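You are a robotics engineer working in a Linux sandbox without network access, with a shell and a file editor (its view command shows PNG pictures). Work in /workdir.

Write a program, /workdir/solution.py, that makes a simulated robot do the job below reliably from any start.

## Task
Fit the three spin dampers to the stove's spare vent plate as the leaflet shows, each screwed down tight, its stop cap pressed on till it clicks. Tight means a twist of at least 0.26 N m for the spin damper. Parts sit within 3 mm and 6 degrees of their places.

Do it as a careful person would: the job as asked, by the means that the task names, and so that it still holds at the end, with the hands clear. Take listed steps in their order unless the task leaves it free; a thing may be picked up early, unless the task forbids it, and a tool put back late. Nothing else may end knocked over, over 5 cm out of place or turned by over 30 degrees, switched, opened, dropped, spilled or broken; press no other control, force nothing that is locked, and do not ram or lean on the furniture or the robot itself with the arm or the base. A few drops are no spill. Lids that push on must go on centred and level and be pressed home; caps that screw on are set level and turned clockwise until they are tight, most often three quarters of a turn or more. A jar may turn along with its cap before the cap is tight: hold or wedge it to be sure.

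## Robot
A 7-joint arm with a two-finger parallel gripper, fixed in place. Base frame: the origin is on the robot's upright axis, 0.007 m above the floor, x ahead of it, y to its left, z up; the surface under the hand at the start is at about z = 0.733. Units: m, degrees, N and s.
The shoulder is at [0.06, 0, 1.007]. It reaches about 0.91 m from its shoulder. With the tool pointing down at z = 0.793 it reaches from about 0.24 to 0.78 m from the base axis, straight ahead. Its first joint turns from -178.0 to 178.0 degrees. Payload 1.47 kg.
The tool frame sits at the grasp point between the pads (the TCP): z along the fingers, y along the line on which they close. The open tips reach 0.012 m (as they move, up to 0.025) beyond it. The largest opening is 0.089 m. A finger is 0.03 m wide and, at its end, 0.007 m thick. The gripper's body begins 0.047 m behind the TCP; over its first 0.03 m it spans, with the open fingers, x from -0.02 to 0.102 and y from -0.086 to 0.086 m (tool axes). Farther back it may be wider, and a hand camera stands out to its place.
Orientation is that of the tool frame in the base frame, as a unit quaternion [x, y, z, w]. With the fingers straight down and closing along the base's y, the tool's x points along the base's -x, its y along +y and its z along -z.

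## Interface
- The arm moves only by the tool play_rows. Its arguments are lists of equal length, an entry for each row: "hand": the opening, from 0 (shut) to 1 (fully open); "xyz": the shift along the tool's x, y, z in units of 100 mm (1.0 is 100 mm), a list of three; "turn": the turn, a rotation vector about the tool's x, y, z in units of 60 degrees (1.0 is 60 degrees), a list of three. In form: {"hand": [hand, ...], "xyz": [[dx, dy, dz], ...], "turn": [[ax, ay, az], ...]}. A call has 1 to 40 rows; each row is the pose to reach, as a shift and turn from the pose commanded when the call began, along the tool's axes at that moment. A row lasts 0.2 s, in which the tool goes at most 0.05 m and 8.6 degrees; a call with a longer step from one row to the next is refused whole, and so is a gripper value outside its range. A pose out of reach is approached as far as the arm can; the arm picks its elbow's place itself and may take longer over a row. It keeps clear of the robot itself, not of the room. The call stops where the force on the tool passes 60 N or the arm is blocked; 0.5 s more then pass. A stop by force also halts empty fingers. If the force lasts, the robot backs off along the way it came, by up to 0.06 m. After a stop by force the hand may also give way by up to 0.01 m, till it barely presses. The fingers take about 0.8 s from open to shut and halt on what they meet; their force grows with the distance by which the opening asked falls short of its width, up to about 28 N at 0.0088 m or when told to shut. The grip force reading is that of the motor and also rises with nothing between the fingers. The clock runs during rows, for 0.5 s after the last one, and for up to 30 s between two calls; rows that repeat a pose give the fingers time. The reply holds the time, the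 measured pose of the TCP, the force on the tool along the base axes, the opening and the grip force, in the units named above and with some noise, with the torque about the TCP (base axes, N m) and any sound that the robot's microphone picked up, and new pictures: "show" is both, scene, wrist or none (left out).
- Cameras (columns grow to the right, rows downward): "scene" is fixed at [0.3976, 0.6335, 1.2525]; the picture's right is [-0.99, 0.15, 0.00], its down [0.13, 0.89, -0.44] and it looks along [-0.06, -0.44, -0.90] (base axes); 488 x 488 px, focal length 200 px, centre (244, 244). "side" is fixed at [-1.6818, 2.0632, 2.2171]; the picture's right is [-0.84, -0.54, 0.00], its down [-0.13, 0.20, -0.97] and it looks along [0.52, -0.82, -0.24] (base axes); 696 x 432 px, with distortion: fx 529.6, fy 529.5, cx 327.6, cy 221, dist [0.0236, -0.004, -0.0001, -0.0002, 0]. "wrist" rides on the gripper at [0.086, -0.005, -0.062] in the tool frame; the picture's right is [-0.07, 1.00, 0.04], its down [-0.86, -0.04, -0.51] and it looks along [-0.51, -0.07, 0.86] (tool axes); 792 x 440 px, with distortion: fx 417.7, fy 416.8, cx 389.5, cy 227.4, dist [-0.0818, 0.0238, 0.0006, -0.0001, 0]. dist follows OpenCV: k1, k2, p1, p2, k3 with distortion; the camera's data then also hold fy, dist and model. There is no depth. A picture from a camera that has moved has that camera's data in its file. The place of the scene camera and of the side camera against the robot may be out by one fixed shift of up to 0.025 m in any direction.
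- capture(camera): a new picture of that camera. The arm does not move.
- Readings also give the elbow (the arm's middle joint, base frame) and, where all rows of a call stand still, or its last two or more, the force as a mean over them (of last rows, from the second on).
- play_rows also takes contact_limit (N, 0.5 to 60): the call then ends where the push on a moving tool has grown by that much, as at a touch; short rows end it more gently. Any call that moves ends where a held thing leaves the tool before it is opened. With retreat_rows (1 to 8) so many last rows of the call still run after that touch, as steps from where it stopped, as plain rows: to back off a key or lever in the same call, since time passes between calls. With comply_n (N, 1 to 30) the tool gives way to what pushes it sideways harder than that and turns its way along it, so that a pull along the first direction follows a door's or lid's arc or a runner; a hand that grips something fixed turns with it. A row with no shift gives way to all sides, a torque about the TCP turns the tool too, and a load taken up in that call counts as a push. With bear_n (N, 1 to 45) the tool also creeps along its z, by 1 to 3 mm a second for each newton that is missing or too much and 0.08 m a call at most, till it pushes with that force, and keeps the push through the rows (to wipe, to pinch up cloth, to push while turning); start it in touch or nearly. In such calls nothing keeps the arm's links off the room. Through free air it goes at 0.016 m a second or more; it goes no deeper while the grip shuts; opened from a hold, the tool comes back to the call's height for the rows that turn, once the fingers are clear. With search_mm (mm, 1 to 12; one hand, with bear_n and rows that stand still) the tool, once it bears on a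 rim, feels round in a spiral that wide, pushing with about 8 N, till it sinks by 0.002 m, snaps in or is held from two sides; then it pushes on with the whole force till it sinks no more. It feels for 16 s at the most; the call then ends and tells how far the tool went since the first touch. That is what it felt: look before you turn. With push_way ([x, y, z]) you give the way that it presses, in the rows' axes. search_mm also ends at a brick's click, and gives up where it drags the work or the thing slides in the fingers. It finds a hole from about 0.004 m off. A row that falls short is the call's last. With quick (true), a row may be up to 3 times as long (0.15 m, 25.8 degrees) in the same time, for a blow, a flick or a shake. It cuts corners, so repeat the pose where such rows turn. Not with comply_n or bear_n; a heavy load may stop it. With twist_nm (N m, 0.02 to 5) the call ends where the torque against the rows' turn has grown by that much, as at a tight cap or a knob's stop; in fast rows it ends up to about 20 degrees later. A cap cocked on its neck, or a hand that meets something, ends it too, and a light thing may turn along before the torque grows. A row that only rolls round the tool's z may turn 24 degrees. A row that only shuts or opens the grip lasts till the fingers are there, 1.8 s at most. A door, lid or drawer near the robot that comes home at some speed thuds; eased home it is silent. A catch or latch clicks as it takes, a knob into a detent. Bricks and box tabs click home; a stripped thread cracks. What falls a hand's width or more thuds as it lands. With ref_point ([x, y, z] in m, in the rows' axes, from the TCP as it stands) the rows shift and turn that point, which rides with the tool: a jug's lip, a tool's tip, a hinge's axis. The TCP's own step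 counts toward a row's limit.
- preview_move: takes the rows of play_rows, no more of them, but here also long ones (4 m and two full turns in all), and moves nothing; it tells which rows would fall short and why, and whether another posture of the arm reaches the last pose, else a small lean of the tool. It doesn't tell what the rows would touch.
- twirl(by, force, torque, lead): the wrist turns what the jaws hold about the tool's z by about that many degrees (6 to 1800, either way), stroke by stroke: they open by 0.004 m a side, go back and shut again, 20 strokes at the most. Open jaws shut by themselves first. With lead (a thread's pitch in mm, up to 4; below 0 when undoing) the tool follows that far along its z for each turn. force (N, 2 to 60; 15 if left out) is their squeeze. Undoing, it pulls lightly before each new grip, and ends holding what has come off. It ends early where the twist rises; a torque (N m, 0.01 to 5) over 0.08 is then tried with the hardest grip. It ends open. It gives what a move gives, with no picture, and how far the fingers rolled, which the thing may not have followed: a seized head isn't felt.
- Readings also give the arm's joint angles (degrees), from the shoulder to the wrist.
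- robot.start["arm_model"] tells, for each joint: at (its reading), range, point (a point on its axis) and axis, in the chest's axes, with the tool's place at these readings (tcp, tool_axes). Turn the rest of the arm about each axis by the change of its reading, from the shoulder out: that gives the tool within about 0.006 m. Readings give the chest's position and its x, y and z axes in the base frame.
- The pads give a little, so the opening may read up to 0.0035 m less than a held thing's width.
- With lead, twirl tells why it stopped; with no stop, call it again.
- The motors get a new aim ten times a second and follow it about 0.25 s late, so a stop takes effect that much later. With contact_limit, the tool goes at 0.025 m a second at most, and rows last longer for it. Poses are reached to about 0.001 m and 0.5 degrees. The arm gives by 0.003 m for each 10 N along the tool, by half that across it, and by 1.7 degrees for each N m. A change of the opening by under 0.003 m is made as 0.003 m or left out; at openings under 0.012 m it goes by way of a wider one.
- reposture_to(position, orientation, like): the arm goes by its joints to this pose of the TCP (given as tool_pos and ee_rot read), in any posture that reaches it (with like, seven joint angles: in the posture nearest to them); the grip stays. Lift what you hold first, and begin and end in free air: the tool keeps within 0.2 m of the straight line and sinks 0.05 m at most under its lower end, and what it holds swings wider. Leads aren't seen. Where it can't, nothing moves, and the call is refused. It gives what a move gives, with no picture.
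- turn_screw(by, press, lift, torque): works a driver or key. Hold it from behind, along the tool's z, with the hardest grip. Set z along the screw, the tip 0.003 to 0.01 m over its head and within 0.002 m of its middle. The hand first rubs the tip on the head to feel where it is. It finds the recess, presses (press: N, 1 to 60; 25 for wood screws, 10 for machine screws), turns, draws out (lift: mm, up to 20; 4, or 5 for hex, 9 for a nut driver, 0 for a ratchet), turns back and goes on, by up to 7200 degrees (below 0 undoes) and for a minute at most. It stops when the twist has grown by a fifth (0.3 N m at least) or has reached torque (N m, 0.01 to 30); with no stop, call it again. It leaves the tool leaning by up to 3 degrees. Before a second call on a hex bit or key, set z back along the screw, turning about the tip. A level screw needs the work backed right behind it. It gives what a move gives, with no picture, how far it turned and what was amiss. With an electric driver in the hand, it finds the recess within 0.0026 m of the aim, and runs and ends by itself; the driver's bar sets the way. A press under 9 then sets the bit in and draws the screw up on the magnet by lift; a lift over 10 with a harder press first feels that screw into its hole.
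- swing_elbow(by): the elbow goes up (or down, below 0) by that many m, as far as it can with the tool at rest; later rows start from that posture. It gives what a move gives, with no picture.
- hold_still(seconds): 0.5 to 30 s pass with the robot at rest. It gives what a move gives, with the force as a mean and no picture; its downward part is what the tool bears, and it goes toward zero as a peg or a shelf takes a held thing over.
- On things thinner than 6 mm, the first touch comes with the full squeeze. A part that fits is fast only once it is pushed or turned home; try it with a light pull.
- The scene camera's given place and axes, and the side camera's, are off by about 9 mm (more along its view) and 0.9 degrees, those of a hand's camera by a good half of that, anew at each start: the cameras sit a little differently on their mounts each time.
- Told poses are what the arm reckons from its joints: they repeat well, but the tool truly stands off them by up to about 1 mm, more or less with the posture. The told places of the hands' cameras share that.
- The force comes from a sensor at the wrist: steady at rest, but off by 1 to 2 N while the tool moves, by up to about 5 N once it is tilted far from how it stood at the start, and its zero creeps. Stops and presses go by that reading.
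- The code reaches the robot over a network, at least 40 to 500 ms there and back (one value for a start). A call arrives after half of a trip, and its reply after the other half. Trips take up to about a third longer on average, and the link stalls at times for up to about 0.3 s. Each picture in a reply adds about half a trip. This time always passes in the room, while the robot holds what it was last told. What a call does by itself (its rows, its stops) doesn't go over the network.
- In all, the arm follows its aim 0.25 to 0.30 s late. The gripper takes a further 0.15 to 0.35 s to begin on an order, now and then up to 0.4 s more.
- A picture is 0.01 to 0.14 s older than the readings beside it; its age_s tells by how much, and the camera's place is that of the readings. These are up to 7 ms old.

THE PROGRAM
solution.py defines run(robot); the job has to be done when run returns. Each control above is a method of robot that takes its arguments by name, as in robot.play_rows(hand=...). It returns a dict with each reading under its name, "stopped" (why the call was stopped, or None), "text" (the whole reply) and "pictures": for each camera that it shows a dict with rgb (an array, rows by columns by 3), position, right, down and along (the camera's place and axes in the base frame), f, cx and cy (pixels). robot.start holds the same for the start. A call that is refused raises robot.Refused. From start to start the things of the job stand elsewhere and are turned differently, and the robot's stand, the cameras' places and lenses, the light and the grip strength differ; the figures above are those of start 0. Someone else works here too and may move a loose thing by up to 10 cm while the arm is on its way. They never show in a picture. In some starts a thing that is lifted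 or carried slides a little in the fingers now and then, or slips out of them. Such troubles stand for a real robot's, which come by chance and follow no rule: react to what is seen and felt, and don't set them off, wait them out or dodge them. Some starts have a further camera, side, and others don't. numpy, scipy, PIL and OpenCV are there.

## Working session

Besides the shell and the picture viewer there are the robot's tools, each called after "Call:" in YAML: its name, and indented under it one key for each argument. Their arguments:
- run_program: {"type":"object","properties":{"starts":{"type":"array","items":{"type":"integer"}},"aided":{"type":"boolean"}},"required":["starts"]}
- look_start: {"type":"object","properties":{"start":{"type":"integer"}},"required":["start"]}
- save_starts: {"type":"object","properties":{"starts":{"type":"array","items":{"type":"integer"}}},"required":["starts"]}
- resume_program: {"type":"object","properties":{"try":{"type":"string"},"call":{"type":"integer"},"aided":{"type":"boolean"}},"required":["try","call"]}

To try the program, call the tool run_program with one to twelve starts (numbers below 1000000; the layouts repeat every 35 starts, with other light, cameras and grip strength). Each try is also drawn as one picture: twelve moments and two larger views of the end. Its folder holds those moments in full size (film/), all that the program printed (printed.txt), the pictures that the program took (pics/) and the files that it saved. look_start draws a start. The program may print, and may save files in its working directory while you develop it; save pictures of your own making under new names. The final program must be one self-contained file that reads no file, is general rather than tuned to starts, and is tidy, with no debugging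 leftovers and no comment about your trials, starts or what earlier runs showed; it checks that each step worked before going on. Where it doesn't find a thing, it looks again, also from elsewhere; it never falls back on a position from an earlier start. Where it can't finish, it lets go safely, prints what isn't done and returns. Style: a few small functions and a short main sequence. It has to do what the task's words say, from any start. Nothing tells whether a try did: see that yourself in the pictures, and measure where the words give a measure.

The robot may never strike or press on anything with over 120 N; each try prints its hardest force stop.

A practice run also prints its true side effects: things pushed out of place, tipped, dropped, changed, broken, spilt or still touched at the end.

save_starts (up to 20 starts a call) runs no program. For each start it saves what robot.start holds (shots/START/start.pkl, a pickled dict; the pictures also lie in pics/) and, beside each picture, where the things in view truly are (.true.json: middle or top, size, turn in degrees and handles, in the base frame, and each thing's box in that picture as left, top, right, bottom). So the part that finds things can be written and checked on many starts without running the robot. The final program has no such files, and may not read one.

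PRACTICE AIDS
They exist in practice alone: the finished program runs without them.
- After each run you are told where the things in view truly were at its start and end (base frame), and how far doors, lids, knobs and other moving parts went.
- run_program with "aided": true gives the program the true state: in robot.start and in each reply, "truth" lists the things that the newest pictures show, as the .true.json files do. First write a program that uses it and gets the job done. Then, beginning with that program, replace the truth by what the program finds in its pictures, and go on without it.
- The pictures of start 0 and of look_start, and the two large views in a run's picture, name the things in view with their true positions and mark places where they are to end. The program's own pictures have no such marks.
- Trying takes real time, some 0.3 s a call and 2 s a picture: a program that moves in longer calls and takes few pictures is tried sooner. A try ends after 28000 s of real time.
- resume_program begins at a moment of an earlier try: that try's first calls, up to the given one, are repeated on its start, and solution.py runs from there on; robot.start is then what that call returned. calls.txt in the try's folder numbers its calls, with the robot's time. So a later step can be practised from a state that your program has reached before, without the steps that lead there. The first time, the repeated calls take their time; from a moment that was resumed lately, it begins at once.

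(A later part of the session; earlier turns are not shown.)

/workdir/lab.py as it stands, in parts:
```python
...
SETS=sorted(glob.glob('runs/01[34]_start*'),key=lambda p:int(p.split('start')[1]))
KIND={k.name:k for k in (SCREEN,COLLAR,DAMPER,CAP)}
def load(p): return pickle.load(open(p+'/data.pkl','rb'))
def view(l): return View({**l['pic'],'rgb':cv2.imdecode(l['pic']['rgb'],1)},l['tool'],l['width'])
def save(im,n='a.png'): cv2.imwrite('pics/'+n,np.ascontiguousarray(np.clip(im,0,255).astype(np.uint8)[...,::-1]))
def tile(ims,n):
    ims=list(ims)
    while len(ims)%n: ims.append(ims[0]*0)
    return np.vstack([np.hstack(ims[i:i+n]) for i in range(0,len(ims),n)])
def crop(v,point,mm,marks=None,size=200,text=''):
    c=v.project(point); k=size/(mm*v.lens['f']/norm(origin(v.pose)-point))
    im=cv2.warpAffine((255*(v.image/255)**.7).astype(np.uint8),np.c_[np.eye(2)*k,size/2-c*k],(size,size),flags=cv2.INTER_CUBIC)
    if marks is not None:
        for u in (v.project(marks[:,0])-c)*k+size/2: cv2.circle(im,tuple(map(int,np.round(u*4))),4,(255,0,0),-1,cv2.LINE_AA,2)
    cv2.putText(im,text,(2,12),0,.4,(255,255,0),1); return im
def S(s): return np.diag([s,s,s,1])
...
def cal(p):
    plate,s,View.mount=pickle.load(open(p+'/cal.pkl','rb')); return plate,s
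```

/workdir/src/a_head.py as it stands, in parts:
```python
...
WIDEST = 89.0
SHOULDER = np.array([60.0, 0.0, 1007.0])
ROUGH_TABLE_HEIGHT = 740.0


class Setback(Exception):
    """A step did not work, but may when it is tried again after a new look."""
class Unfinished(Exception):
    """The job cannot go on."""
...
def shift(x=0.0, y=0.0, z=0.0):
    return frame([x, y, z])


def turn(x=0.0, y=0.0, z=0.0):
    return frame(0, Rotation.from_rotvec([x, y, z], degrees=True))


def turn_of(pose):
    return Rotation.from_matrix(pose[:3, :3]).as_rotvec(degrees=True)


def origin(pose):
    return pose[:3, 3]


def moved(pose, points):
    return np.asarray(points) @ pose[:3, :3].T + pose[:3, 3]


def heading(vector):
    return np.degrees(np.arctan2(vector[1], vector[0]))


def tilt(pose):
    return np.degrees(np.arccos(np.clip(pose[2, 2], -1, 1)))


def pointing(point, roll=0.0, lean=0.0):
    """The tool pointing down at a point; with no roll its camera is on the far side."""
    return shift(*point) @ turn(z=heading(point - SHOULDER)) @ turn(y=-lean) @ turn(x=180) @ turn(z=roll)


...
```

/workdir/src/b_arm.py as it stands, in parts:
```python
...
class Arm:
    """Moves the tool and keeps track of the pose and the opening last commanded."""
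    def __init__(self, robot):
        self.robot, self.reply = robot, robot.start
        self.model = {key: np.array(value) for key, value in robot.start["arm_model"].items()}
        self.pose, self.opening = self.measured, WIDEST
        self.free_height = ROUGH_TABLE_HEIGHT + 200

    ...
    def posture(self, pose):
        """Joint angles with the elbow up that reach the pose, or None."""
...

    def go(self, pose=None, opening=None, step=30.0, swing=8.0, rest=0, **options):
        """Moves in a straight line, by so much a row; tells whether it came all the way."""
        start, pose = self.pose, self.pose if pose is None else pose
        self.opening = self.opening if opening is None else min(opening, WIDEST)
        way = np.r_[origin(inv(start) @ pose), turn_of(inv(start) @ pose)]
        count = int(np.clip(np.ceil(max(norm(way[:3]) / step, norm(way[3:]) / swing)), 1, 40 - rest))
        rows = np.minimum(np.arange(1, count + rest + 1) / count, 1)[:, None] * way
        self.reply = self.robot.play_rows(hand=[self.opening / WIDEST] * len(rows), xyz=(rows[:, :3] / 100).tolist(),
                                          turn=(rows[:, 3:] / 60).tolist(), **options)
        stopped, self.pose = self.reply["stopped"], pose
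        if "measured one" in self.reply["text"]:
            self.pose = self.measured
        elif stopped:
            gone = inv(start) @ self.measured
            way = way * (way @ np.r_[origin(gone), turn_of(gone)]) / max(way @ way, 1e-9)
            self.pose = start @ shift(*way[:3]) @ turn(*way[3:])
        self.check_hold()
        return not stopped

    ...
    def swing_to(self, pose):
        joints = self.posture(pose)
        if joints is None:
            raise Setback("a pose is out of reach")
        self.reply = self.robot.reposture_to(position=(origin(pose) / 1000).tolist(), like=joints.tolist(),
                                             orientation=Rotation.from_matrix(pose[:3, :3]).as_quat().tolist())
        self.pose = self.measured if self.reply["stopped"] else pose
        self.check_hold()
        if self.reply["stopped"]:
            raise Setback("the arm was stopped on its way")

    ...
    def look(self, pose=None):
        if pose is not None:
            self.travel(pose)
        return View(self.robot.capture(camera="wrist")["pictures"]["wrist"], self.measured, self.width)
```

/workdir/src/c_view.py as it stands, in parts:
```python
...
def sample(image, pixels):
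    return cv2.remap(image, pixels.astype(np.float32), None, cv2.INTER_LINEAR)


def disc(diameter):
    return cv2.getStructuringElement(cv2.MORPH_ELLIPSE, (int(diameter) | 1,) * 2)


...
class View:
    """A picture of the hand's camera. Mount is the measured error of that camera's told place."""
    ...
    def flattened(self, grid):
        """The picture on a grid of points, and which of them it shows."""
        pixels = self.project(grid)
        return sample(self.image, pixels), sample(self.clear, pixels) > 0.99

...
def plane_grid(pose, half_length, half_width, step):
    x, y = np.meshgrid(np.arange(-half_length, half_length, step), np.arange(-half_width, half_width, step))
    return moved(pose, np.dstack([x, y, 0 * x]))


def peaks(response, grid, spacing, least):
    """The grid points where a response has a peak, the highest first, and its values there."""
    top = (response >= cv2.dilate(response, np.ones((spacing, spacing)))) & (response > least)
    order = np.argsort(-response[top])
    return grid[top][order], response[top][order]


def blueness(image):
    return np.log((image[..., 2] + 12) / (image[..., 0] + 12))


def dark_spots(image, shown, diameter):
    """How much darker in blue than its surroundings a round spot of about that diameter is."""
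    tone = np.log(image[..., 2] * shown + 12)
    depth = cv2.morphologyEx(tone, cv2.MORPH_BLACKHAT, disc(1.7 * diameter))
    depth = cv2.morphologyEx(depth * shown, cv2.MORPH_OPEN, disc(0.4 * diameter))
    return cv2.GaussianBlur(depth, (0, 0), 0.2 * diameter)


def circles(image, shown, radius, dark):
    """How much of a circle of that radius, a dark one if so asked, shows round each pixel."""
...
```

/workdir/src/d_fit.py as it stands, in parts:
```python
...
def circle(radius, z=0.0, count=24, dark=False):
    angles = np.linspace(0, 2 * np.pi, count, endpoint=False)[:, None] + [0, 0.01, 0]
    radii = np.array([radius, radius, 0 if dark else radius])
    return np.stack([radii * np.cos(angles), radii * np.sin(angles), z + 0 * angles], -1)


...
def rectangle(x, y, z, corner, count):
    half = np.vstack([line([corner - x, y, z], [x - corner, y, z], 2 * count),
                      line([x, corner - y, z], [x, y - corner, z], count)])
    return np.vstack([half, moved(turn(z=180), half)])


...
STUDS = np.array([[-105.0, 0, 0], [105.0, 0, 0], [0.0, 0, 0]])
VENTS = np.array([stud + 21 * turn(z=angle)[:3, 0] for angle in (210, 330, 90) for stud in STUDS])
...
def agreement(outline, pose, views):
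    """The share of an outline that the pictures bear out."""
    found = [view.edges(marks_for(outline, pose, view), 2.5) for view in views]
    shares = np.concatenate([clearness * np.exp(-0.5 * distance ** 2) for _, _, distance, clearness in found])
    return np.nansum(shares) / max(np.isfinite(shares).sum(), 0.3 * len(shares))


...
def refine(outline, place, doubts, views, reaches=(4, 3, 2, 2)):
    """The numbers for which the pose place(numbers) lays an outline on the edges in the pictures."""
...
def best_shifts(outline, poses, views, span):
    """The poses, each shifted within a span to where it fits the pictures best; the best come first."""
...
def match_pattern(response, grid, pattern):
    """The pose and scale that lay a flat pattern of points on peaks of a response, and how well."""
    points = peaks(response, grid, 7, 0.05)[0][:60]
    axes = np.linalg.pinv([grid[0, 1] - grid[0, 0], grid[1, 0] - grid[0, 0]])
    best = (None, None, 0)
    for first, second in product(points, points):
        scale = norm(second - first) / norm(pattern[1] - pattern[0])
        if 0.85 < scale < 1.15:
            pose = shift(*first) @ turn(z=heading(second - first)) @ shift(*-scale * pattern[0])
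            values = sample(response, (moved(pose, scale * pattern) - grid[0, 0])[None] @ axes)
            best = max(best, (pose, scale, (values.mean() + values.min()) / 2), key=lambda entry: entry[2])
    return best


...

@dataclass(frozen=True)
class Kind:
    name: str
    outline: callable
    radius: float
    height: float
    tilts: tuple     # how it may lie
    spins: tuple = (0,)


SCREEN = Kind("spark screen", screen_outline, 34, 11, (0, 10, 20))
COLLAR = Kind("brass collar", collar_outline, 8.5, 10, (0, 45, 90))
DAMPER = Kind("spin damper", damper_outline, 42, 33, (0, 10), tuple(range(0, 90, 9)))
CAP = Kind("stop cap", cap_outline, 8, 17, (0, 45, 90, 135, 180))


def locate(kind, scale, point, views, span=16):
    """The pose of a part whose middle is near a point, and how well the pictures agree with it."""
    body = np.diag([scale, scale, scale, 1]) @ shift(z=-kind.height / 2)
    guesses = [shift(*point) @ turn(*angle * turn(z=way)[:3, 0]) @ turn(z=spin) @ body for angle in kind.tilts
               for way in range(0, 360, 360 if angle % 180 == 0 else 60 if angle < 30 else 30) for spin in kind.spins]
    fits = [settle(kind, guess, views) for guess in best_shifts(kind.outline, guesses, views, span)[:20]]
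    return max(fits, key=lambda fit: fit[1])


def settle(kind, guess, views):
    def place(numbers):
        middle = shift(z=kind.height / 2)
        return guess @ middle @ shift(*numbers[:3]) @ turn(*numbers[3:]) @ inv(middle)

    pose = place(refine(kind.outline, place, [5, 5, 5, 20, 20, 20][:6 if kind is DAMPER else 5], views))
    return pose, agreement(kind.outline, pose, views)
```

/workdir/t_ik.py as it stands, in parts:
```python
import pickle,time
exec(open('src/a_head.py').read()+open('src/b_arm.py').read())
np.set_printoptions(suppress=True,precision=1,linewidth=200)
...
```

```bash
cd /workdir && cat > t_cand.py <<'E'
import sys
exec(open('lab.py').read())
H={SCREEN:1.5,DAMPER:7.5,COLLAR:5,CAP:7}; ims=[]
def colour(q,V,r=6):
    g=plane_grid(shift(*q),r,r,1); F=[v.flattened(g) for v in V]; px=np.vstack([f[0][f[1]] for f in F]); return -blueness(px.mean(0))
for p in SETS:
    D=load(p); plate,s=cal(p); V=[view(l) for l in D['log'][6:9]]; B,half=pickle.load(open(p+'/board.pkl','rb'))
    if B[:3,1]@origin(B)<0: B=B@turn(z=180)
    parts=[(n,moved(P,[0,0,KIND[n].height/2])) for _,n,P,q in pickle.load(open(p+'/parts.pkl','rb'))]; out=[]; t0=time.time(); ref=colour(origin(plate),V,40)
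    seen=set()
    for kind in (SCREEN,DAMPER,CAP):
        R=[]
        for z in (-11.5,0):
            grid=plane_grid(B@shift(0,-50,z+H[kind]*s),half[0]+150,half[1]+100,1.5); F=[v.flattened(grid) for v in V]
            w=[cv2.erode(f[1].astype(np.uint8),np.ones((int(kind.radius),)*2))/norm(grid-origin(v.pose),axis=2)**8 for f,v in zip(F,V)]
            r=[circles(*f,kind.radius*s/1.5,kind.radius<10)*(np.minimum(dark_spots(*f,11)*2,1) if kind is CAP else 1) for f in F]
            R.append(sum(a*k for a,k in zip(r,w))/(sum(w)+1e-40))
        pts,val=peaks(np.max(R,0),grid,int(kind.radius*1.6)|1,.1); o=''; k=0
        for q,v in zip(pts,val):
            n,c=min(parts,key=lambda t:norm((t[1]-q)[:2])); d=norm((c-q)[:2]); pl=abs(moved(inv(plate),q)[:2])<[175*s,65*s]
            if norm(moved(inv(plate),q)[:2]-STUDS[:,:2]*s,axis=1).min()<30: continue
            if kind is CAP and KIND[n].radius>10 and d<KIND[n].radius*s+3: continue
            k+=1
            if k>(8 if kind is CAP else 4): break
            q=np.r_[q[:2],B[2,3]+kind.height/2-5]; y=colour(q,V)-ref
            K=COLLAR if kind is CAP and y>.35 else kind
            P,a=locate(K,s,q,V,12); m=moved(P,[0,0,K.height/2]); d=norm(m-c); y=colour(m,V)-ref
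            if d<5: seen.add(tuple(c))
            o+=({'spark screen':'S','spin damper':'D','brass collar':'B','stop cap':'C'}[n] if d<5 else 'i' if d<KIND[n].radius*s+8 else 'p' if pl.all() else 'x')+'%d/%d'%(v*10,a*100)+('(%d) '%round(y*10) if kind is CAP else ' ')
        out.append(o)
    for n,c in parts:
        if tuple(c) not in seen: ims+=[crop(v,c,120,None,160,p[-2:]+n) for v in V]
    print(p[-2:],'|'.join(out),round(time.time()-t0))
if ims: save(tile(ims,9))
print(len(ims))
E
python t_cand.py
```

```text
t0 S8/85 S8/79 S7/74 i5/52 |D8/70 D6/68 i5/72 i4/43 |B9/81(6) C8/73(0) C8/80(-1) C8/74(-1) B8/84(6) B7/83(6) x6/60(-1) x6/43(0)  16
t1 S8/85 S8/89 S6/73 i5/53 |D7/61 D7/69 D6/68 x3/42 |C8/69(0) C8/82(-1) C7/83(-1) B7/86(6) B7/82(5) B7/87(6) x6/59(3) x6/54(2)  16
t5 S8/89 S8/88 S8/87 i5/52 |D8/69 D7/72 i6/73 i5/48 |B8/90(6) C8/80(-1) C7/81(-1) B7/78(7) B7/72(6) C6/71(0) x6/52(4) x6/54(4)  16
t7 S7/79 S7/75 S7/72 i5/50 |D7/75 D7/79 D7/76 i4/53 |B8/82(7) B8/94(6) C8/87(-1) B7/93(6) C7/80(-1) x6/72(0) x6/54(3) p5/57(-1)  16
t8 S8/81 S7/83 S5/81 i4/51 |D8/66 D5/68 D5/64 i3/49 |B8/84(7) B7/80(8) C7/81(-1) B7/75(8) C7/81(-1) C6/79(0) i6/61(2) i6/50(2)  16
12 S8/85 S8/88 S7/85 x4/36 |D7/63 i5/68 D5/65 i3/53 |C9/88(0) B8/83(6) C8/82(-1) B8/76(7) i7/65(7) x7/49(0) x6/72(1) x6/74(1)  17
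15 S8/86 S8/82 S6/83 i4/50 |D7/66 D7/65 D7/64 i4/49 |B9/81(9) C8/82(-1) B8/85(9) C8/82(-1) B7/80(8) x7/60(3) x7/69(0) x6/72(1)  16
17 S8/70 S7/66 S6/76 x5/55 |D7/67 D6/69 D5/67 i4/45 |B8/79(6) B8/89(7) B8/86(8) C8/76(0) C8/82(0) C8/75(-1) x6/58(3) i6/56(1)  16
18 S8/91 S8/82 S7/78 i5/48 |D7/72 D7/66 D7/65 i4/47 |B8/81(6) C8/79(0) B8/88(7) C8/83(-1) B8/90(8) C7/62(0) x6/60(0) x6/47(0)  16
20 S8/88 S7/84 S7/80 i5/48 |D8/72 D8/76 D7/71 i4/63 |B8/87(6) C8/83(0) B8/89(6) B7/88(6) C7/83(0) C6/82(0) x6/70(0) i6/55(0)  18
22 S7/79 S7/70 S7/73 i5/50 |D7/67 D7/65 D6/62 i4/43 |B9/88(7) B8/89(7) C8/81(-1) B8/77(7) C8/77(-1) C8/77(0) x6/52(1) x6/51(1)  17
26 S8/91 S8/86 S8/87 i4/42 |D7/64 D7/69 D6/72 i5/59 |B9/93(9) B9/94(9) B8/93(10) C7/83(-1) C7/82(-1) x6/70(0) C6/82(-1) x6/55(1)  17
33 S8/90 S8/87 S8/88 x5/40 |D8/69 D7/70 D6/74 i5/55 |B8/92(6) C8/75(0) B8/72(7) i8/80(5) C7/80(-1) C7/77(0) x7/61(0) x5/44(0)  16
24
```

```bash
cd /workdir && cp pics/a.png pics/b.png && python - <<'E'
exec(open('lab.py').read())
ims=[]
for p in ('runs/014_start12','runs/014_start15'):
    ims+=[cv2.resize(view(l).image,(480,267),interpolation=cv2.INTER_AREA) for l in load(p)['log'][6:9]]
save(np.vstack([cv2.imread('pics/b.png')[...,::-1],tile(ims,3)]))
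E
```

```text
(no output)
```

View /workdir/pics/a.png

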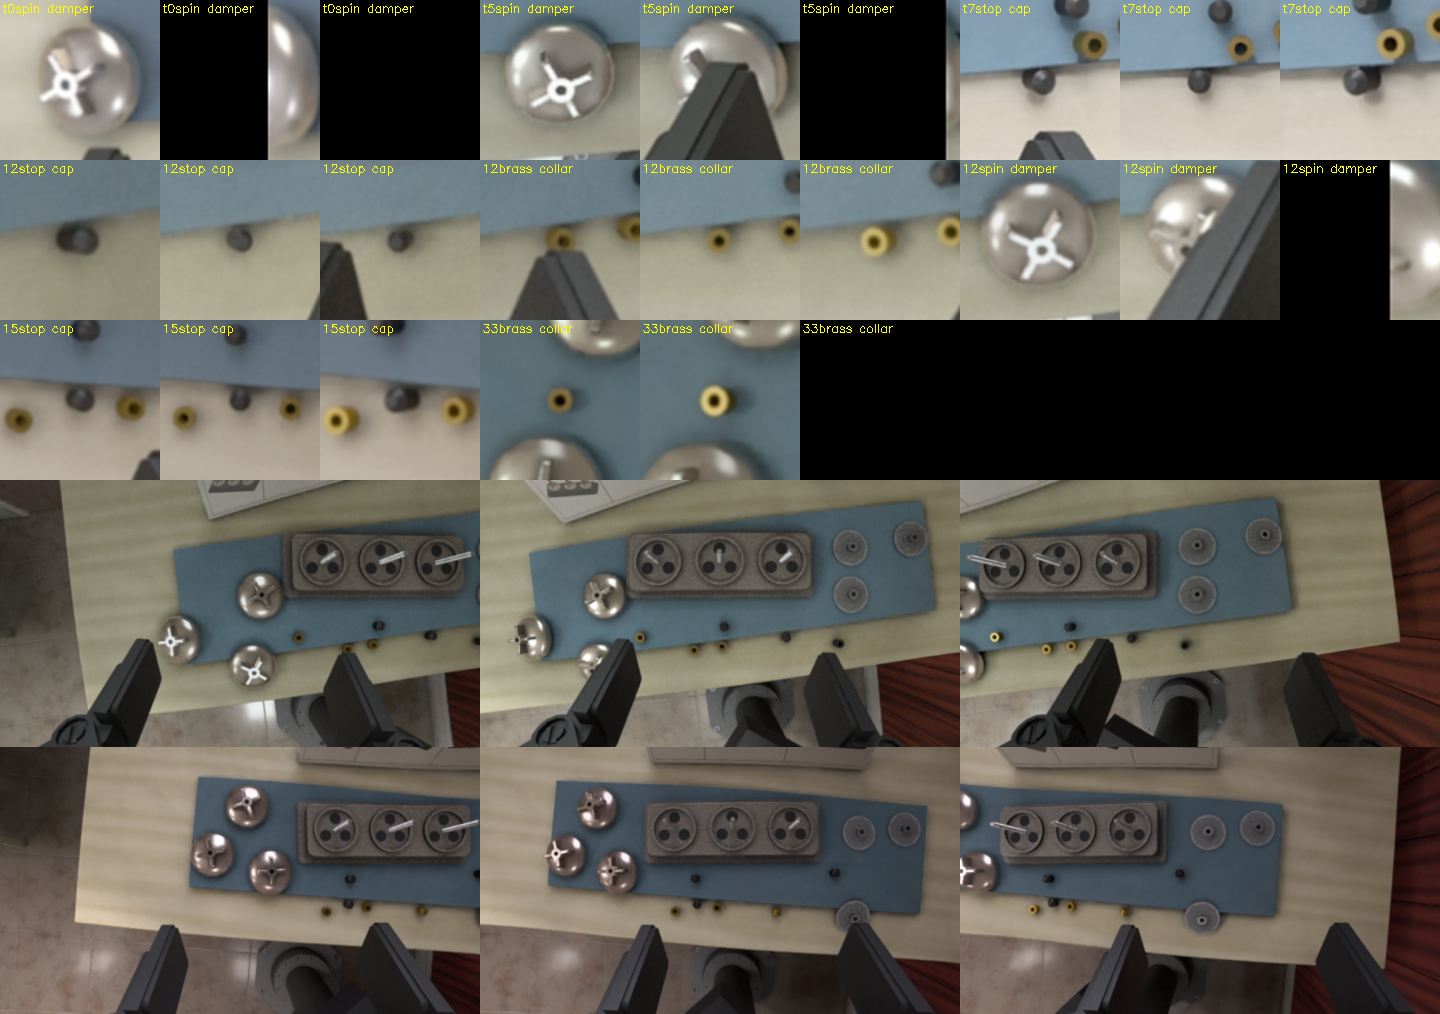

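```bash
cd /workdir && cat > t_cand2.py <<'E'
exec(open('lab.py').read())
def dark_spots(image, shown, diameter):
    tone = np.log(image[..., 2] * shown + 12)
    depth = cv2.morphologyEx(tone, cv2.MORPH_BLACKHAT, disc(2.0 * diameter))
    depth = cv2.morphologyEx(depth * shown, cv2.MORPH_OPEN, disc(0.6 * diameter))
    return cv2.GaussianBlur(depth, (0, 0), 0.2 * diameter)
ims=[]
for p in SETS:
    D=load(p); plate,s=cal(p); V=[view(l) for l in D['log'][6:9]]; B,half=pickle.load(open(p+'/board.pkl','rb'))
    if B[:3,1]@origin(B)<0: B=B@turn(z=180)
    parts=[(n,moved(P,[0,0,KIND[n].height/2])) for _,n,P,q in pickle.load(open(p+'/parts.pkl','rb'))]; R=[]
    for z in (-5,7):
        grid=plane_grid(B@shift(0,-50,z),half[0]+150,half[1]+100,1.5); F=[v.flattened(grid) for v in V]
        w=[cv2.erode(f[1].astype(np.uint8),disc(13))>0 for f in F]
        r=np.min([np.where(k,dark_spots(*f,11),9) for f,k in zip(F,w)],0); n=np.sum(w,0)
        R.append(r*np.choose(np.minimum(n,2),[0,.4,1]))
    R=np.max(R,0).astype(np.float32); pts,val=peaks(R,grid,11,.1); o=''; k=0
    for q,v in zip(pts,val):
        n,c=min(parts,key=lambda t:norm((t[1]-q)[:2])); d=norm((c-q)[:2]); pl=abs(moved(inv(plate),q)[:2])<[180*s,70*s]
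        if norm(moved(inv(plate),q)[:2]-STUDS[:,:2]*s,axis=1).min()<36: continue
        if KIND[n].radius>10 and d<KIND[n].radius*s+3: continue
        k+=1
        if k<10: o+=({'brass collar':'B','stop cap':'C'}[n] if d<7 else 'i' if d<KIND[n].radius*s+8 else 'p' if pl.all() else 'x')+'%d '%(v*100)
    print(p[-2:],o)
    if p[-2:] in('t7','12','t8','22'): ims.append(cv2.resize(np.dstack([R[::-1]*300]*3),(600,250)))
save(tile(ims,2))
E
python t_cand2.py
```

```text
t0 C73 C72 C56 B51 x44 p40 B39 x38 B38 
t1 C73 C52 C49 x45 i38 B37 B37 B37 x36 
t5 C76 C76 C75 B58 x51 i45 i43 B41 i38 
t7 C91 C88 B87 C81 p76 B73 p73 p71 p71 
t8 B50 C48 C48 B48 i39 p38 p38 p37 p37 
12 B89 C72 C69 i63 C54 B49 x40 i33 x32 
15 B79 C67 B66 C58 C55 B53 p44 p41 p40 
17 C67 B65 C61 p58 B58 C56 p52 p52 p50 
18 B68 C61 x50 C49 x48 i46 C43 B43 i40 
20 C64 C62 C56 x51 i42 i41 B38 i37 x35 
22 B98 C70 C64 i56 C55 B55 p51 p48 p44 
26 B88 B78 C67 C65 x55 i53 C49 x42 x39 
33 C96 i74 B64 C56 C53 B46 x44 i36 p32 
```

```bash
cd /workdir && cat > t_cand2.py <<'E'
exec(open('lab.py').read())
def darkness(image, shown, diameter):
    tone = np.log(image[..., 2] * shown + 12)
    depth = cv2.morphologyEx(tone, cv2.MORPH_BLACKHAT, disc(2.0 * diameter))
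    return cv2.GaussianBlur(depth*shown, (0, 0), 0.3 * diameter)
ims=[]
for p in SETS:
    D=load(p); plate,s=cal(p); V=[view(l) for l in D['log'][6:9]]; B,half=pickle.load(open(p+'/board.pkl','rb'))
    if B[:3,1]@origin(B)<0: B=B@turn(z=180)
    parts=[(n,moved(P,[0,0,KIND[n].height/2])) for _,n,P,q in pickle.load(open(p+'/parts.pkl','rb'))]; R=[]
    for z in (-5,7):
        grid=plane_grid(B@shift(0,-50,z),half[0]+150,half[1]+100,1.5); F=[v.flattened(grid) for v in V]
        im=np.max([f[0]*f[1][...,None] for f in F],0); n=np.sum([f[1] for f in F],0)
        R.append(circles(im,n>0,8.2*s/1.5,True)*np.sqrt(darkness(im,n>0,11))*np.where(n>1,1,.6))
    R=np.max(R,0).astype(np.float32); pts,val=peaks(R,grid,11,.1); o=''; k=0
    for q,v in zip(pts,val):
        n,c=min(parts,key=lambda t:norm((t[1]-q)[:2])); d=norm((c-q)[:2]); pl=abs(moved(inv(plate),q)[:2])<[180*s,70*s]
        if norm(moved(inv(plate),q)[:2]-STUDS[:,:2]*s,axis=1).min()<36: continue
        if KIND[n].radius>10 and d<KIND[n].radius*s+3: continue
        k+=1
        if k<10: o+=({'brass collar':'B','stop cap':'C'}[n] if d<7 else 'i' if d<KIND[n].radius*s+8 else 'p' if pl.all() else 'x')+'%d '%(v*100)
    print(p[-2:],o)
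E
python t_cand2.py
```

```text
t0 C77 C70 C70 B65 B61 x50 B42 x40 p32 
t1 C77 C65 x64 C63 x56 B54 x52 i50 x49 
t5 C67 C66 C64 B62 B59 x56 x54 x47 i47 
t7 B88 B76 B72 C70 C59 p54 p53 p53 x52 
t8 B63 C60 B59 x55 C54 B54 x46 C43 x42 
12 C79 C70 C65 B61 B58 B51 x44 x42 x41 
15 B77 B73 C70 B65 C61 C49 x44 x40 p34 
17 B80 B75 C72 B61 C60 C57 x56 i54 x52 
18 C71 B66 B65 B59 C56 i56 C55 x49 x42 
20 C63 x63 C62 B61 C61 x58 B57 B55 x52 
22 C74 B74 B71 B64 x62 C61 C57 x49 x44 
26 B93 B88 B88 C61 C56 C51 x44 x41 p38 
33 B81 C81 C70 B68 B60 C58 i38 x37 x35 
```

```bash
cd /workdir && python - <<'E'
s=open('t_cand2.py').read()
s=s.replace("; o=''; k=0","; o=''; k=0; show=(255*(im/255)**.7).astype(np.uint8)")
s=s.replace("    print(p[-2:],o)\n","""        if k<10: cv2.circle(show,tuple(map(int,np.unravel_index(norm(grid-q,axis=2).argmin(),R.shape)[::-1])),12,(255,0,0))
    ims.append(cv2.resize(show[::-1],(720,290)))
save(tile(ims,2))
""").replace("for p in SETS:","for p in [SETS[i] for i in (1,2,4,7,9,10)]:")
exec(s)
E
```

```text
(no output)
```

View /workdir/pics/a.png

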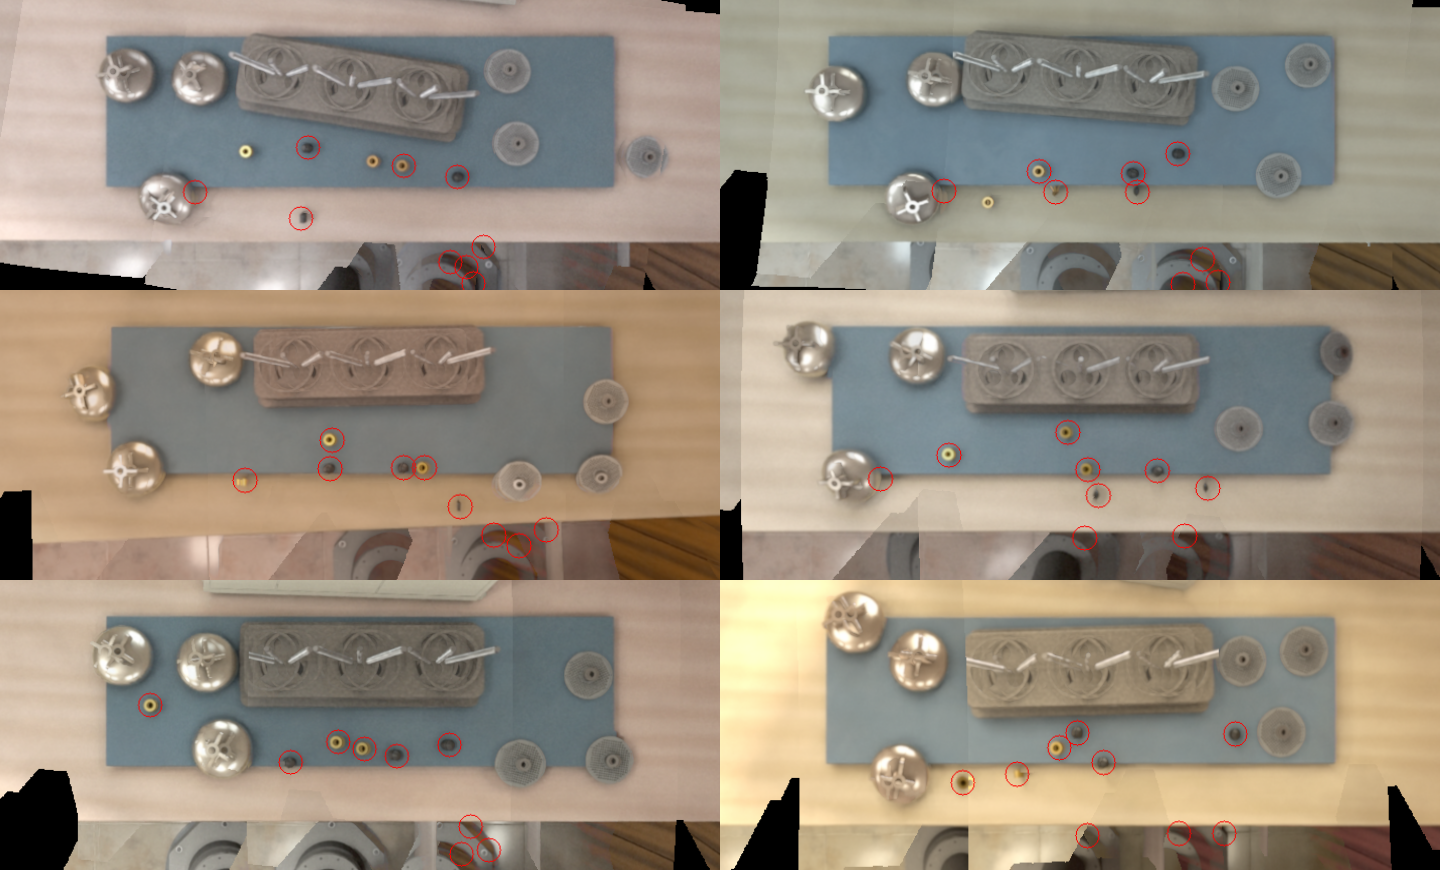

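```bash
cd /workdir
cat > src/e_bench.py <<'E'
@dataclass(eq=False)
class Part:
    kind: Kind
    pose: np.ndarray  # of its foot, with the scale in it
    agreement: float

    @property
    def middle(self):
        return moved(self.pose, [0, 0, self.kind.height / 2])

    @property
    def solids(self):
        return [(self.pose, 0, 0, radius, 0, height) for radius, height in self.kind.body]


def distances(points, solids):
    """From each solid to each point. A solid is: pose, half length, half width, rounding, foot, top."""
    rows = []
    for pose, half_length, half_width, rounding, foot, top in solids:
        local = moved(inv(pose), points)
        beside = norm(np.maximum(abs(local[:, :2]) - [half_length, half_width], 0), axis=1) - rounding
        over = np.maximum(local[:, 2] - top, foot - local[:, 2])
        rows.append(np.hypot(np.maximum(beside, 0), np.maximum(over, 0)))
    return np.array(rows)


# ---------------------------------------------------------------- finding things

def board_bearing(view):
    """The direction from the shoulder in which a picture shows the bluest patch within reach."""
    grid = plane_grid(shift(*SHOULDER[:2], ROUGH_TABLE_HEIGHT), 800, 800, 5)
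    image, shown = view.flattened(grid)
    within_reach = abs(norm((grid - SHOULDER)[..., :2], axis=2) - 565) < 185
    blue = cv2.erode(np.where(shown & within_reach, blueness(image), -9).astype(np.float32), disc(7))
    return heading(grid[blue > blue.max() - 0.08].mean(0) - SHOULDER)


def calibrate(plate, views, reaches):
    """Fits the plate's pose and scale, and with them the camera's mount, to the vents in the pictures."""
    mount = View.mount

    def place(numbers):
        View.mount = mount @ shift(*numbers[5:8]) @ turn(*numbers[8:])
        return plate @ shift(*numbers[:3]) @ turn(z=numbers[3]) @ scaled(1 + numbers[4])

    return place(refine(vents_outline, place, [30, 30, 30, 10, 0.1, 5, 5, 5, 0.5, 0.5, 0.5], views, reaches))


def find_plate(arm):
    """Looks round from high up till the plate's vents show; gives its rough pose and that picture."""
    bearing = board_bearing(arm.look())
    for aside in (0, 25, -25, 55, -55, 90, -90):
        facing = shift(*SHOULDER[:2], ROUGH_TABLE_HEIGHT) @ turn(z=bearing + aside)
        try:
            view = arm.look(pointing(moved(facing, [440, 0, 410]), lean=42))
        except Setback:
            continue
        grid = plane_grid(facing @ shift(600, 0, 37), 260, 500, 1.5)
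        plate, strength = match_pattern(circles(*view.flattened(grid), 7, dark=True), grid, VENTS)
        if strength > 0.25:
            View.mount = np.eye(4)
            plate = calibrate(plate, [view], (4, 2))
            if agreement(vents_outline, plate, [view]) > 0.7:
                return plate, view
    raise Unfinished("the vent plate is nowhere to be seen")


def mosaic(views, grid):
    images, shown = zip(*(view.flattened(grid) for view in views))
    count = np.sum(shown, axis=0)
    return np.einsum("vijc,vij->ijc", images, shown) / np.maximum(count, 1)[..., None], count > 0


def facing_away(pose):
    """The level pose, or the same turned round, so that its y points away from the robot."""
    return pose if pose[:2, 1] @ pose[:2, 3] > 0 else pose @ turn(z=180)


def find_board(plane, views):
    """The pose of the blue board's top, which lies in the given plane, and its half sizes."""
    grid = plane_grid(plane, 560, 240, 2)
    image, shown = mosaic(views, grid)
    level = np.percentile(blueness(image)[shown], [35, 88]) @ [0.4, 0.6]
    blue = cv2.morphologyEx(((blueness(image) > level) & shown).astype(np.uint8), cv2.MORPH_OPEN, disc(7))
    rim = max(cv2.findContours(blue, cv2.RETR_EXTERNAL, cv2.CHAIN_APPROX_NONE)[0], key=cv2.contourArea)[:, 0]
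    centre, size, angle = cv2.minAreaRect(grid[rim[:, 1], rim[:, 0], :2].astype(np.float32))
    rough = facing_away(shift(*centre, plane[2, 3]) @ turn(z=angle + 90 * (size[0] < size[1])))
    half = np.array([max(size), min(size)]) / 2

    def place(numbers):
        return slid(rough, numbers) @ np.diag([*1 + numbers[3:] / half, 1, 1])

    numbers = refine(lambda eye: rectangle(*half, 0, 5, 20), place, [9, 9, 2, 9, 9], views, (8, 4, 2, 2))
    return slid(rough, numbers), half + numbers[3:] + 1


def find_table_edge(board, half, views):
    """A pose on the table's front edge, with its y pointing onto the table."""
    best = (0, board @ shift(y=-half[1] - 200))
    for angle in np.arange(-12, 12.1, 0.5):
        strip = board @ shift(0, -half[1] - 130, -BOARD_THICKNESS) @ turn(z=angle)
        image, shown = mosaic(views, plane_grid(strip, 300, 100, 2.5))
        tone = np.log(image + 12)
        steps = np.median(norm(tone[2:] - tone[:-2], axis=2) * (shown[2:] & shown[:-2]), axis=1)
        if steps.max() > max(best[0], 0.15):
            best = (steps.max(), strip @ shift(y=2.5 * (steps.argmax() + 1) - 100))
    return best[1]


def yellowness(point, radius, views):
    image, shown = mosaic(views, plane_grid(shift(*point), radius, radius, 1))
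    return -blueness(image[shown].mean(0)) if shown.any() else 0


def round_things(views, grids, radius):
    """Where on the grids (the same at several heights) round things show, the clearest first."""
    small, layers = radius < 15, []
    for grid in grids:
        votes, weights = 0, 1e-9
        for view in views:
            image, shown = view.flattened(grid)
            response = circles(image, shown, radius / 1.5, dark=small)
            response *= np.minimum(2 * dark_spots(image, shown, 11), 1) if small else 1
            weight = cv2.erode(shown.astype(np.uint8), disc(radius)) * (400 / norm(grid - origin(view.pose), axis=2)) ** 6
            votes, weights = votes + response * weight, weights + weight
        layers.append(votes / weights)
    points = np.take_along_axis(np.array(grids), np.argmax(layers, axis=0)[None, ..., None], axis=0)[0]
    return zip(*peaks(np.max(layers, axis=0), points, int(1.6 * radius) | 1, 0.25))


class Bench:
    """What is known of the plate, the board and the parts, and the looks that keep it up to date."""

    def __init__(self, arm):
        self.arm, self.loose, self.fitted = arm, [], []
        self.plate, overview = find_plate(arm)
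        self.board = facing_away(rigid(self.plate)) @ shift(0, -40, -26)
        arm.free_height = self.board[2, 3] + 185
        far = self.wide_views()
        self.plate = calibrate(self.plate, [overview, *far], (45, 8, 4, 2))
        front = facing_away(rigid(self.plate))
        near = self.close_views(moved(front, [0, -25, 20]))
        near += [arm.look(pointing(moved(front, [0, -60, 130]), roll, lean)) for roll, lean in ((90, 25), (0, 40))]
        self.plate = calibrate(self.plate, [overview, *far, *near], (45, 8, 4, 2, 2))
        if agreement(vents_outline, self.plate, near) < 0.7:
            raise Setback("the pictures of the plate do not agree")
        self.scale = norm(self.plate[:3, 0])
        views = self.wide_views()
        self.board, self.board_half = find_board(facing_away(rigid(self.plate @ shift(z=-26))) @ shift(y=-50), views)
        self.table_edge = find_table_edge(self.board, self.board_half, views)
        self.grey = yellowness(origin(self.plate), 40, views)
        arm.free_height = self.board[2, 3] + 170
        self.find_parts(views)

    def wide_views(self, x=0, y=0):
        """Pictures straight down from along the board."""
        eyes = [(-290, -40), (-145, -95), (0, -40), (145, -95), (290, -40)]
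        poses = [self.board @ shift(x, y) @ shift(*eye, 400) @ turn(x=180) @ inv(self.arm.camera) for eye in eyes]
        return [self.arm.look(pose) for pose in poses if self.arm.posture(pose) is not None]

    def close_views(self, point):
        """Pictures of a point from three sides; at the board's ends the camera keeps to the inside."""
        along = moved(inv(self.board), point)[0]
        views = []
        for roll in (0, -75, -150) if along > 280 else (0, 75, 150) if along < -280 else (-110, 0, 110):
            poses = (pointing(point, roll, lean) @ shift(z=-125) for lean in (*range(0, 50, 5), -10, -20))
            pose = next((pose for pose in poses if self.arm.posture(pose) is not None), None)
            if pose is None:
                raise Setback("a place is too far off to be looked at")
            views.append(self.arm.look(pose))
        return views

    def survey(self, x=0, y=0):
        views = self.wide_views(x, y)
        if self.follow_plate(views) is None:
            grid = plane_grid(self.board @ shift(z=31 * self.scale), 500, 220, 1.5)
            rings = circles(*mosaic(views, grid), 41 * self.scale / 1.5, dark=False)
            found = match_pattern(rings, grid, STUDS)[0]
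            found = rigid(found) @ turn(z=180 * (found[:3, 0] @ self.plate[:3, 0] < 0)) @ scaled(self.scale)
            if self.follow_plate(views, shift(z=self.plate[2, 3] - found[2, 3]) @ found) is None:
                raise Setback("the plate is not to be seen")
        self.find_parts(views)

    def follow_plate(self, views, guess=None):
        """Takes up a small slide of the plate and gives its size; None if the plate is not there."""
        guess = self.plate if guess is None else guess
        pose = slid(guess, refine(plate_outline, lambda numbers: slid(guess, numbers), [3, 3, 2], views, (8, 4, 2, 2)))
        if agreement(plate_outline, pose, views) < 0.5:
            return None
        slide = norm(moved(pose, STUDS) - moved(self.plate, STUDS), axis=1).max()
        if slide > 0.5 and len(views) > 1:
            self.plate = pose
        return slide

    def find_parts(self, views):
        """Lists the loose parts that the pictures show, the surest first."""
        self.loose = []
        for kind, rim in ((SCREEN, 2), (DAMPER, 7), (CAP, 6)):
            half_length, half_width = self.board_half + [150, 90]
            grids = [plane_grid(self.board @ shift(0, -60, level + rim), half_length, half_width, 1.5)
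                     for level in (-BOARD_THICKNESS, 0, 26)]
            candidates = [entry for entry in round_things(views, grids, kind.radius * self.scale) if self.vacant(entry[0])]
            found = []
            for point, strength in candidates[:10 if kind is CAP else 5]:
                its_kind = COLLAR if kind is CAP and yellowness(point, 6, views) > self.grey + 0.3 else kind
                part = locate(its_kind, self.scale, point + [0, 0, its_kind.height / 2 - rim], views, 12, 5)
                found.append((part.agreement + strength / 2, part))
            for merit, part in sorted(found, key=lambda entry: -entry[0]):
                taken = sum(other.kind is part.kind for other in self.loose + self.stacked())
                if merit > 0.75 and taken < len(STUDS) and self.vacant(part.middle):
                    self.loose.append(part)

    def vacant(self, point):
        """Whether a further loose part could lie here."""
        return (moved(inv(self.table_edge), point)[1] > 3
                and norm(moved(inv(self.plate), point)[:2] - STUDS[:, :2], axis=1).min() > 10
                and all(norm((point - part.middle)[:2]) > part.kind.radius for part in self.loose))

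    def seat(self, kind, stud):
        return self.plate @ shift(*STUDS[stud, :2], kind.seat)

    def stacked(self):
        return [Part(kind, self.seat(kind, stud), 1) for kind, stud in self.fitted]

    def floors(self):
        return [(self.board, 2000, 2000, 0, -99, -BOARD_THICKNESS), (self.board, *self.board_half, 0, -99, 0)]

    def obstacles(self, without):
        leaflet = self.board @ shift(y=self.board_half[1] + 20) @ turn(x=-20) @ shift(y=100)
        solids = [(self.plate, 160, 50, 10, -26, -14), (self.plate, 147, 39, 10, -26, 0), (leaflet, 330, 100, 0, -99, 290)]
        solids += [(self.plate @ shift(*stud), 0, 0, radius, 0, top) for stud in STUDS for radius, top in ((41, 4), (6, 62))]
        return solids + [solid for part in self.loose + self.stacked() if part is not without for solid in part.solids]


E
python - <<'E'
s=open('src/a_head.py').read()
s=s.replace("ROUGH_TABLE_HEIGHT = 740.0\n","ROUGH_TABLE_HEIGHT = 740.0\nBOARD_THICKNESS = 11.5\nSTUD_HEIGHT = 60.0\n")
s=s.replace('''def turn_of(pose):''','''def scaled(scale):
    return np.diag([scale, scale, scale, 1.0])


def rigid(pose):
    return pose @ scaled(1 / norm(pose[:3, 2]))


def slid(pose, numbers):
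    return pose @ shift(*numbers[:2]) @ turn(z=numbers[2])


def turn_of(pose):''')
s=s.replace("np.clip(pose[2, 2], -1, 1)","np.clip(rigid(pose)[2, 2], -1, 1)")
open('src/a_head.py','w').write(s)
s=open('src/d_fit.py').read()
s=s.replace('''    """The pose and scale that lay a flat pattern of points on peaks of a response, and how well."""''','''    """The scaled pose that lays a flat pattern of points on peaks of a response, and how well."""''')
s=s.replace("best = (None, None, 0)","best = (np.eye(4), 0)")
s=s.replace('''@ shift(*-scale * pattern[0])
            values = sample(response, (moved(pose, scale * pattern) - grid[0, 0])[None] @ axes)
            best = max(best, (pose, scale, (values.mean() + values.min()) / 2), key=lambda entry: entry[2])''','''@ scaled(scale) @ shift(*-pattern[0])
            values = sample(response, (moved(pose, pattern) - grid[0, 0])[None] @ axes)
            best = max(best, (pose, (values.mean() + values.min()) / 2), key=lambda entry: entry[1])''')
s=s[:s.index("@dataclass(frozen=True)")]+'''@dataclass(frozen=True)
class Kind:
    name: str
    outline: callable
    body: tuple    # the cylinders that make it up, as (radius, height); it is held by the last
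    hold: float    # the height at which it is held
    seat: float    # the height of its foot over the vents when it is fitted
    tilts: tuple   # how it may lie
    spins: tuple = (0,)

    @property
    def radius(self):
        return self.body[0][0]

    @property
    def height(self):
        return self.body[-1][1]

    @property
    def width(self):
        return 2 * self.body[-1][0]


SCREEN = Kind("spark screen", screen_outline, ((34, 2), (9, 11)), 7.7, 0, (0, 10, 20))
COLLAR = Kind("brass collar", collar_outline, ((8.5, 10),), 6, 11, (0, 45, 90))
DAMPER = Kind("spin damper", damper_outline, ((42, 11), (36, 15), (30, 17), (27, 33)), 25, 6.8, (0, 10), range(0, 90, 9))
CAP = Kind("stop cap", cap_outline, ((8, 17),), 8, 51, (0, 45, 90, 135, 180))


def locate(kind, scale, point, views, span=16, trials=20):
    """The part of this kind, with its middle near a point, that fits the pictures best."""
    body = scaled(scale) @ shift(z=-kind.height / 2)
    guesses = [shift(*point) @ turn(*angle * turn(z=way)[:3, 0]) @ turn(z=spin) @ body for angle in kind.tilts
               for way in range(0, 360, 360 if angle % 180 == 0 else 60 if angle < 30 else 30) for spin in kind.spins]
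    parts = [settle(kind, guess, views) for guess in best_shifts(kind.outline, guesses, views, span)[:trials]]
    return max(parts, key=lambda part: part.agreement)


def settle(kind, guess, views):
    def place(numbers):
        middle = shift(z=kind.height / 2)
        return guess @ middle @ shift(*numbers[:3]) @ turn(*numbers[3:]) @ inv(middle)

    pose = place(refine(kind.outline, place, [5, 5, 5, 20, 20, 20][:6 if kind is DAMPER else 5], views))
    return Part(kind, pose, agreement(kind.outline, pose, views))


'''
open('src/d_fit.py','w').write(s)
s=open('src/b_arm.py').read()
s=s.replace('''        self.free_height = ROUGH''','''        self.camera = inv(self.pose) @ View(robot.start["pictures"]["wrist"], self.pose, WIDEST).told
        self.free_height = ROUGH''')
s=s.replace('''        self.reply = self.robot.play_rows(hand=[self.opening / WIDEST] * len(rows), xyz=(rows[:, :3] / 100).tolist(),
                                          turn=(rows[:, 3:] / 60).tolist(), **options)''','''        self.call(self.robot.play_rows, hand=[self.opening / WIDEST] * len(rows),
                  xyz=(rows[:, :3] / 100).tolist(), turn=(rows[:, 3:] / 60).tolist(), **options)''')
s=s.replace('''        self.reply = self.robot.reposture_to(position=(origin(pose) / 1000).tolist(), like=joints.tolist(),
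                                             orientation=Rotation.from_matrix(pose[:3, :3]).as_quat().tolist())''','''        self.call(self.robot.reposture_to, position=(origin(pose) / 1000).tolist(), like=joints.tolist(),
                  orientation=Rotation.from_matrix(pose[:3, :3]).as_quat().tolist())''')
s=s.replace('''    def go(self, pose=None''','''    def call(self, control, **arguments):
        try:
            self.reply = control(**arguments)
        except self.robot.Refused as refusal:
            raise Setback(f"the robot refused a move ({refusal})") from refusal
        return self.reply

    def go(self, pose=None''')
open('src/b_arm.py','w').write(s)
E
cat > t_bench.py <<'E'
exec(open('lab.py').read())
def bench_for(p,D):
    plate,s=cal(p); b=Bench.__new__(Bench); b.plate=plate@S(s); b.scale=s; b.loose=[]; b.fitted=[]
    class R: start={**D['start'],'pictures':{'wrist':{**D['log'][0]['pic'],'rgb':np.zeros((440,792,3))}}}
    b.arm=Arm(R); V=[view(l) for l in D['log'][6:9]]
    b.board,b.board_half=find_board(facing_away(rigid(b.plate@shift(z=-26)))@shift(y=-50),V)
    b.table_edge=find_table_edge(b.board,b.board_half,V); b.grey=yellowness(origin(b.plate),40,V); b.arm.free_height=b.board[2,3]+170
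    return b,V
if __name__=='__main__':
  for p in SETS:
    D=load(p); t0=time.time(); b,V=bench_for(p,D); b.find_parts(V)
    true=[Part(KIND[n],P,q) for _,n,P,q in pickle.load(open(p+'/parts.pkl','rb'))]
    err=[min([norm((t.middle-f.middle)[:2]) for f in b.loose if f.kind is t.kind]+[999]) for t in true]
    print(p[-2:],'edge',round(moved(inv(b.board),origin(b.table_edge))[1]+b.board_half[1]),len(b.loose),[(t.kind.name,round(e)) for t,e in zip(true,err) if e>4],[(f.kind.name,moved(inv(b.plate),f.middle),round(f.agreement,2)) for f in b.loose if min(norm((t.middle-f.middle)[:2]) for t in true)>8],round(time.time()-t0))
E
python t_bench.py
```

```text
t0 edge -90 12 [('spin damper', 8)] [('spin damper', array([-426.5, -142.9,  -28.5]), np.float64(0.73))] 9
t1 edge -85 12 [] [] 9
t5 edge -87 11 [('stop cap', 28), ('brass collar', 38)] [] 8
t7 edge -97 12 [('stop cap', 54)] [('stop cap', array([-130.6, -171.7,   14.6]), np.float64(0.54))] 8
t8 edge -85 12 [] [] 8
12 edge -90 11 [('stop cap', 100), ('brass collar', 101)] [] 8
15 edge -92 12 [('stop cap', 49)] [('stop cap', array([ 218.8, -217.6,   64.9]), np.float64(0.68))] 8
17 edge -87 12 [] [] 8
18 edge -90 12 [] [] 8
20 edge -85 12 [] [] 8
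22 edge -92 12 [('spin damper', 7)] [] 7
26 edge -90 12 [] [] 7
33 edge -88 12 [('spin damper', 20)] [('spin damper', array([-377.5,  -23.7,    2.3]), np.float64(0.58))] 7
```

```bash
cd /workdir && cat > t_cand2.py <<'E'
__name__='x'
exec(open('t_bench.py').read())
def darkness(image, shown, n):
    tone = np.log(image[..., 2] * shown + 12)
    return np.min([cv2.morphologyEx(tone, cv2.MORPH_BLACKHAT, np.ones(k)) for k in ((1,n),(n,1))],0)*shown
ims=[]
for p in SETS:
    D=load(p); b,V=bench_for(p,D); s=b.scale
    parts=[(n,moved(P,[0,0,KIND[n].height/2])) for _,n,P,q in pickle.load(open(p+'/parts.pkl','rb'))]; R=[]
    for z in (-5,6,32):
        grid=plane_grid(b.board@shift(0,-60,z),*(b.board_half+[150,90]),1.5); F=[v.flattened(grid) for v in V]
        w=[cv2.erode(f[1].astype(np.uint8),disc(13))*(400/norm(grid-origin(v.pose),axis=2))**4 for f,v in zip(F,V)]; r=[]
        for f in F:
            d=darkness(*f,21); blob=np.maximum(cv2.GaussianBlur(d,(0,0),3)-cv2.GaussianBlur(d,(0,0),9),0)
            r.append(np.sqrt(blob)*np.maximum(circles(np.dstack([100*np.exp(-d)]*3),f[1],8.2*s/1.5,True),0))
        R.append(sum(a*k for a,k in zip(r,w))/(sum(w)+1e-9))
        on=distances(grid.reshape(-1,3),[(b.plate,156,48,0,-99,99)]).reshape(grid.shape[:2])==0
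        R[-1]*=on==(z>20)
    R=np.max(R,0).astype(np.float32); pts,val=peaks(R,grid,11,.05); o=''; k=0
    for q,v in zip(pts,val):
        n,c=min(parts,key=lambda t:norm((t[1]-q)[:2])); d=norm((c-q)[:2]); pl=abs(moved(inv(b.plate),q)[:2])<[180,70]
        if norm(moved(inv(b.plate),q)[:2]-VENTS[:,:2],axis=1).min()<6 or not b.vacant(q): continue
        if KIND[n].radius>10 and d<KIND[n].radius*s+3: continue
        k+=1
        if k<10: o+=({'brass collar':'B','stop cap':'C'}[n] if d<7 else 'i' if d<KIND[n].radius*s+8 else 'p' if pl.all() else 'x')+'%d '%(v*100)
    print(p[-2:],o)
E
python t_cand2.py
```

```text
t0 B80 C64 B63 B62 C58 C56 i12 x12 p7 
t1 C57 C51 B51 B48 B48 C46 i29 i8 p7 
t5 B62 C55 C53 B49 B48 C42 i26 x14 p8 
t7 B78 B76 B65 C55 C52 i42 i12 i11 p10 
t8 B65 B54 C51 B48 C41 C39 x27 x18 i18 
12 C72 B70 B66 C55 B52 C43 i17 x12 i7 
15 B82 B75 B61 C57 C51 C41 x31 i12 p7 
17 B74 B71 B71 C58 C49 C49 i27 i26 i23 
18 B67 B67 C62 B56 C50 C49 i17 x17 i10 
20 B63 B54 B52 C46 C40 C35 i22 x19 i12 
22 B92 B77 C63 B62 C46 C43 i11 x9 p7 
26 B85 B81 B81 C49 C42 C41 x11 x10 p9 
33 B62 C62 B58 B55 C46 C44 i20 x18 x12 
```

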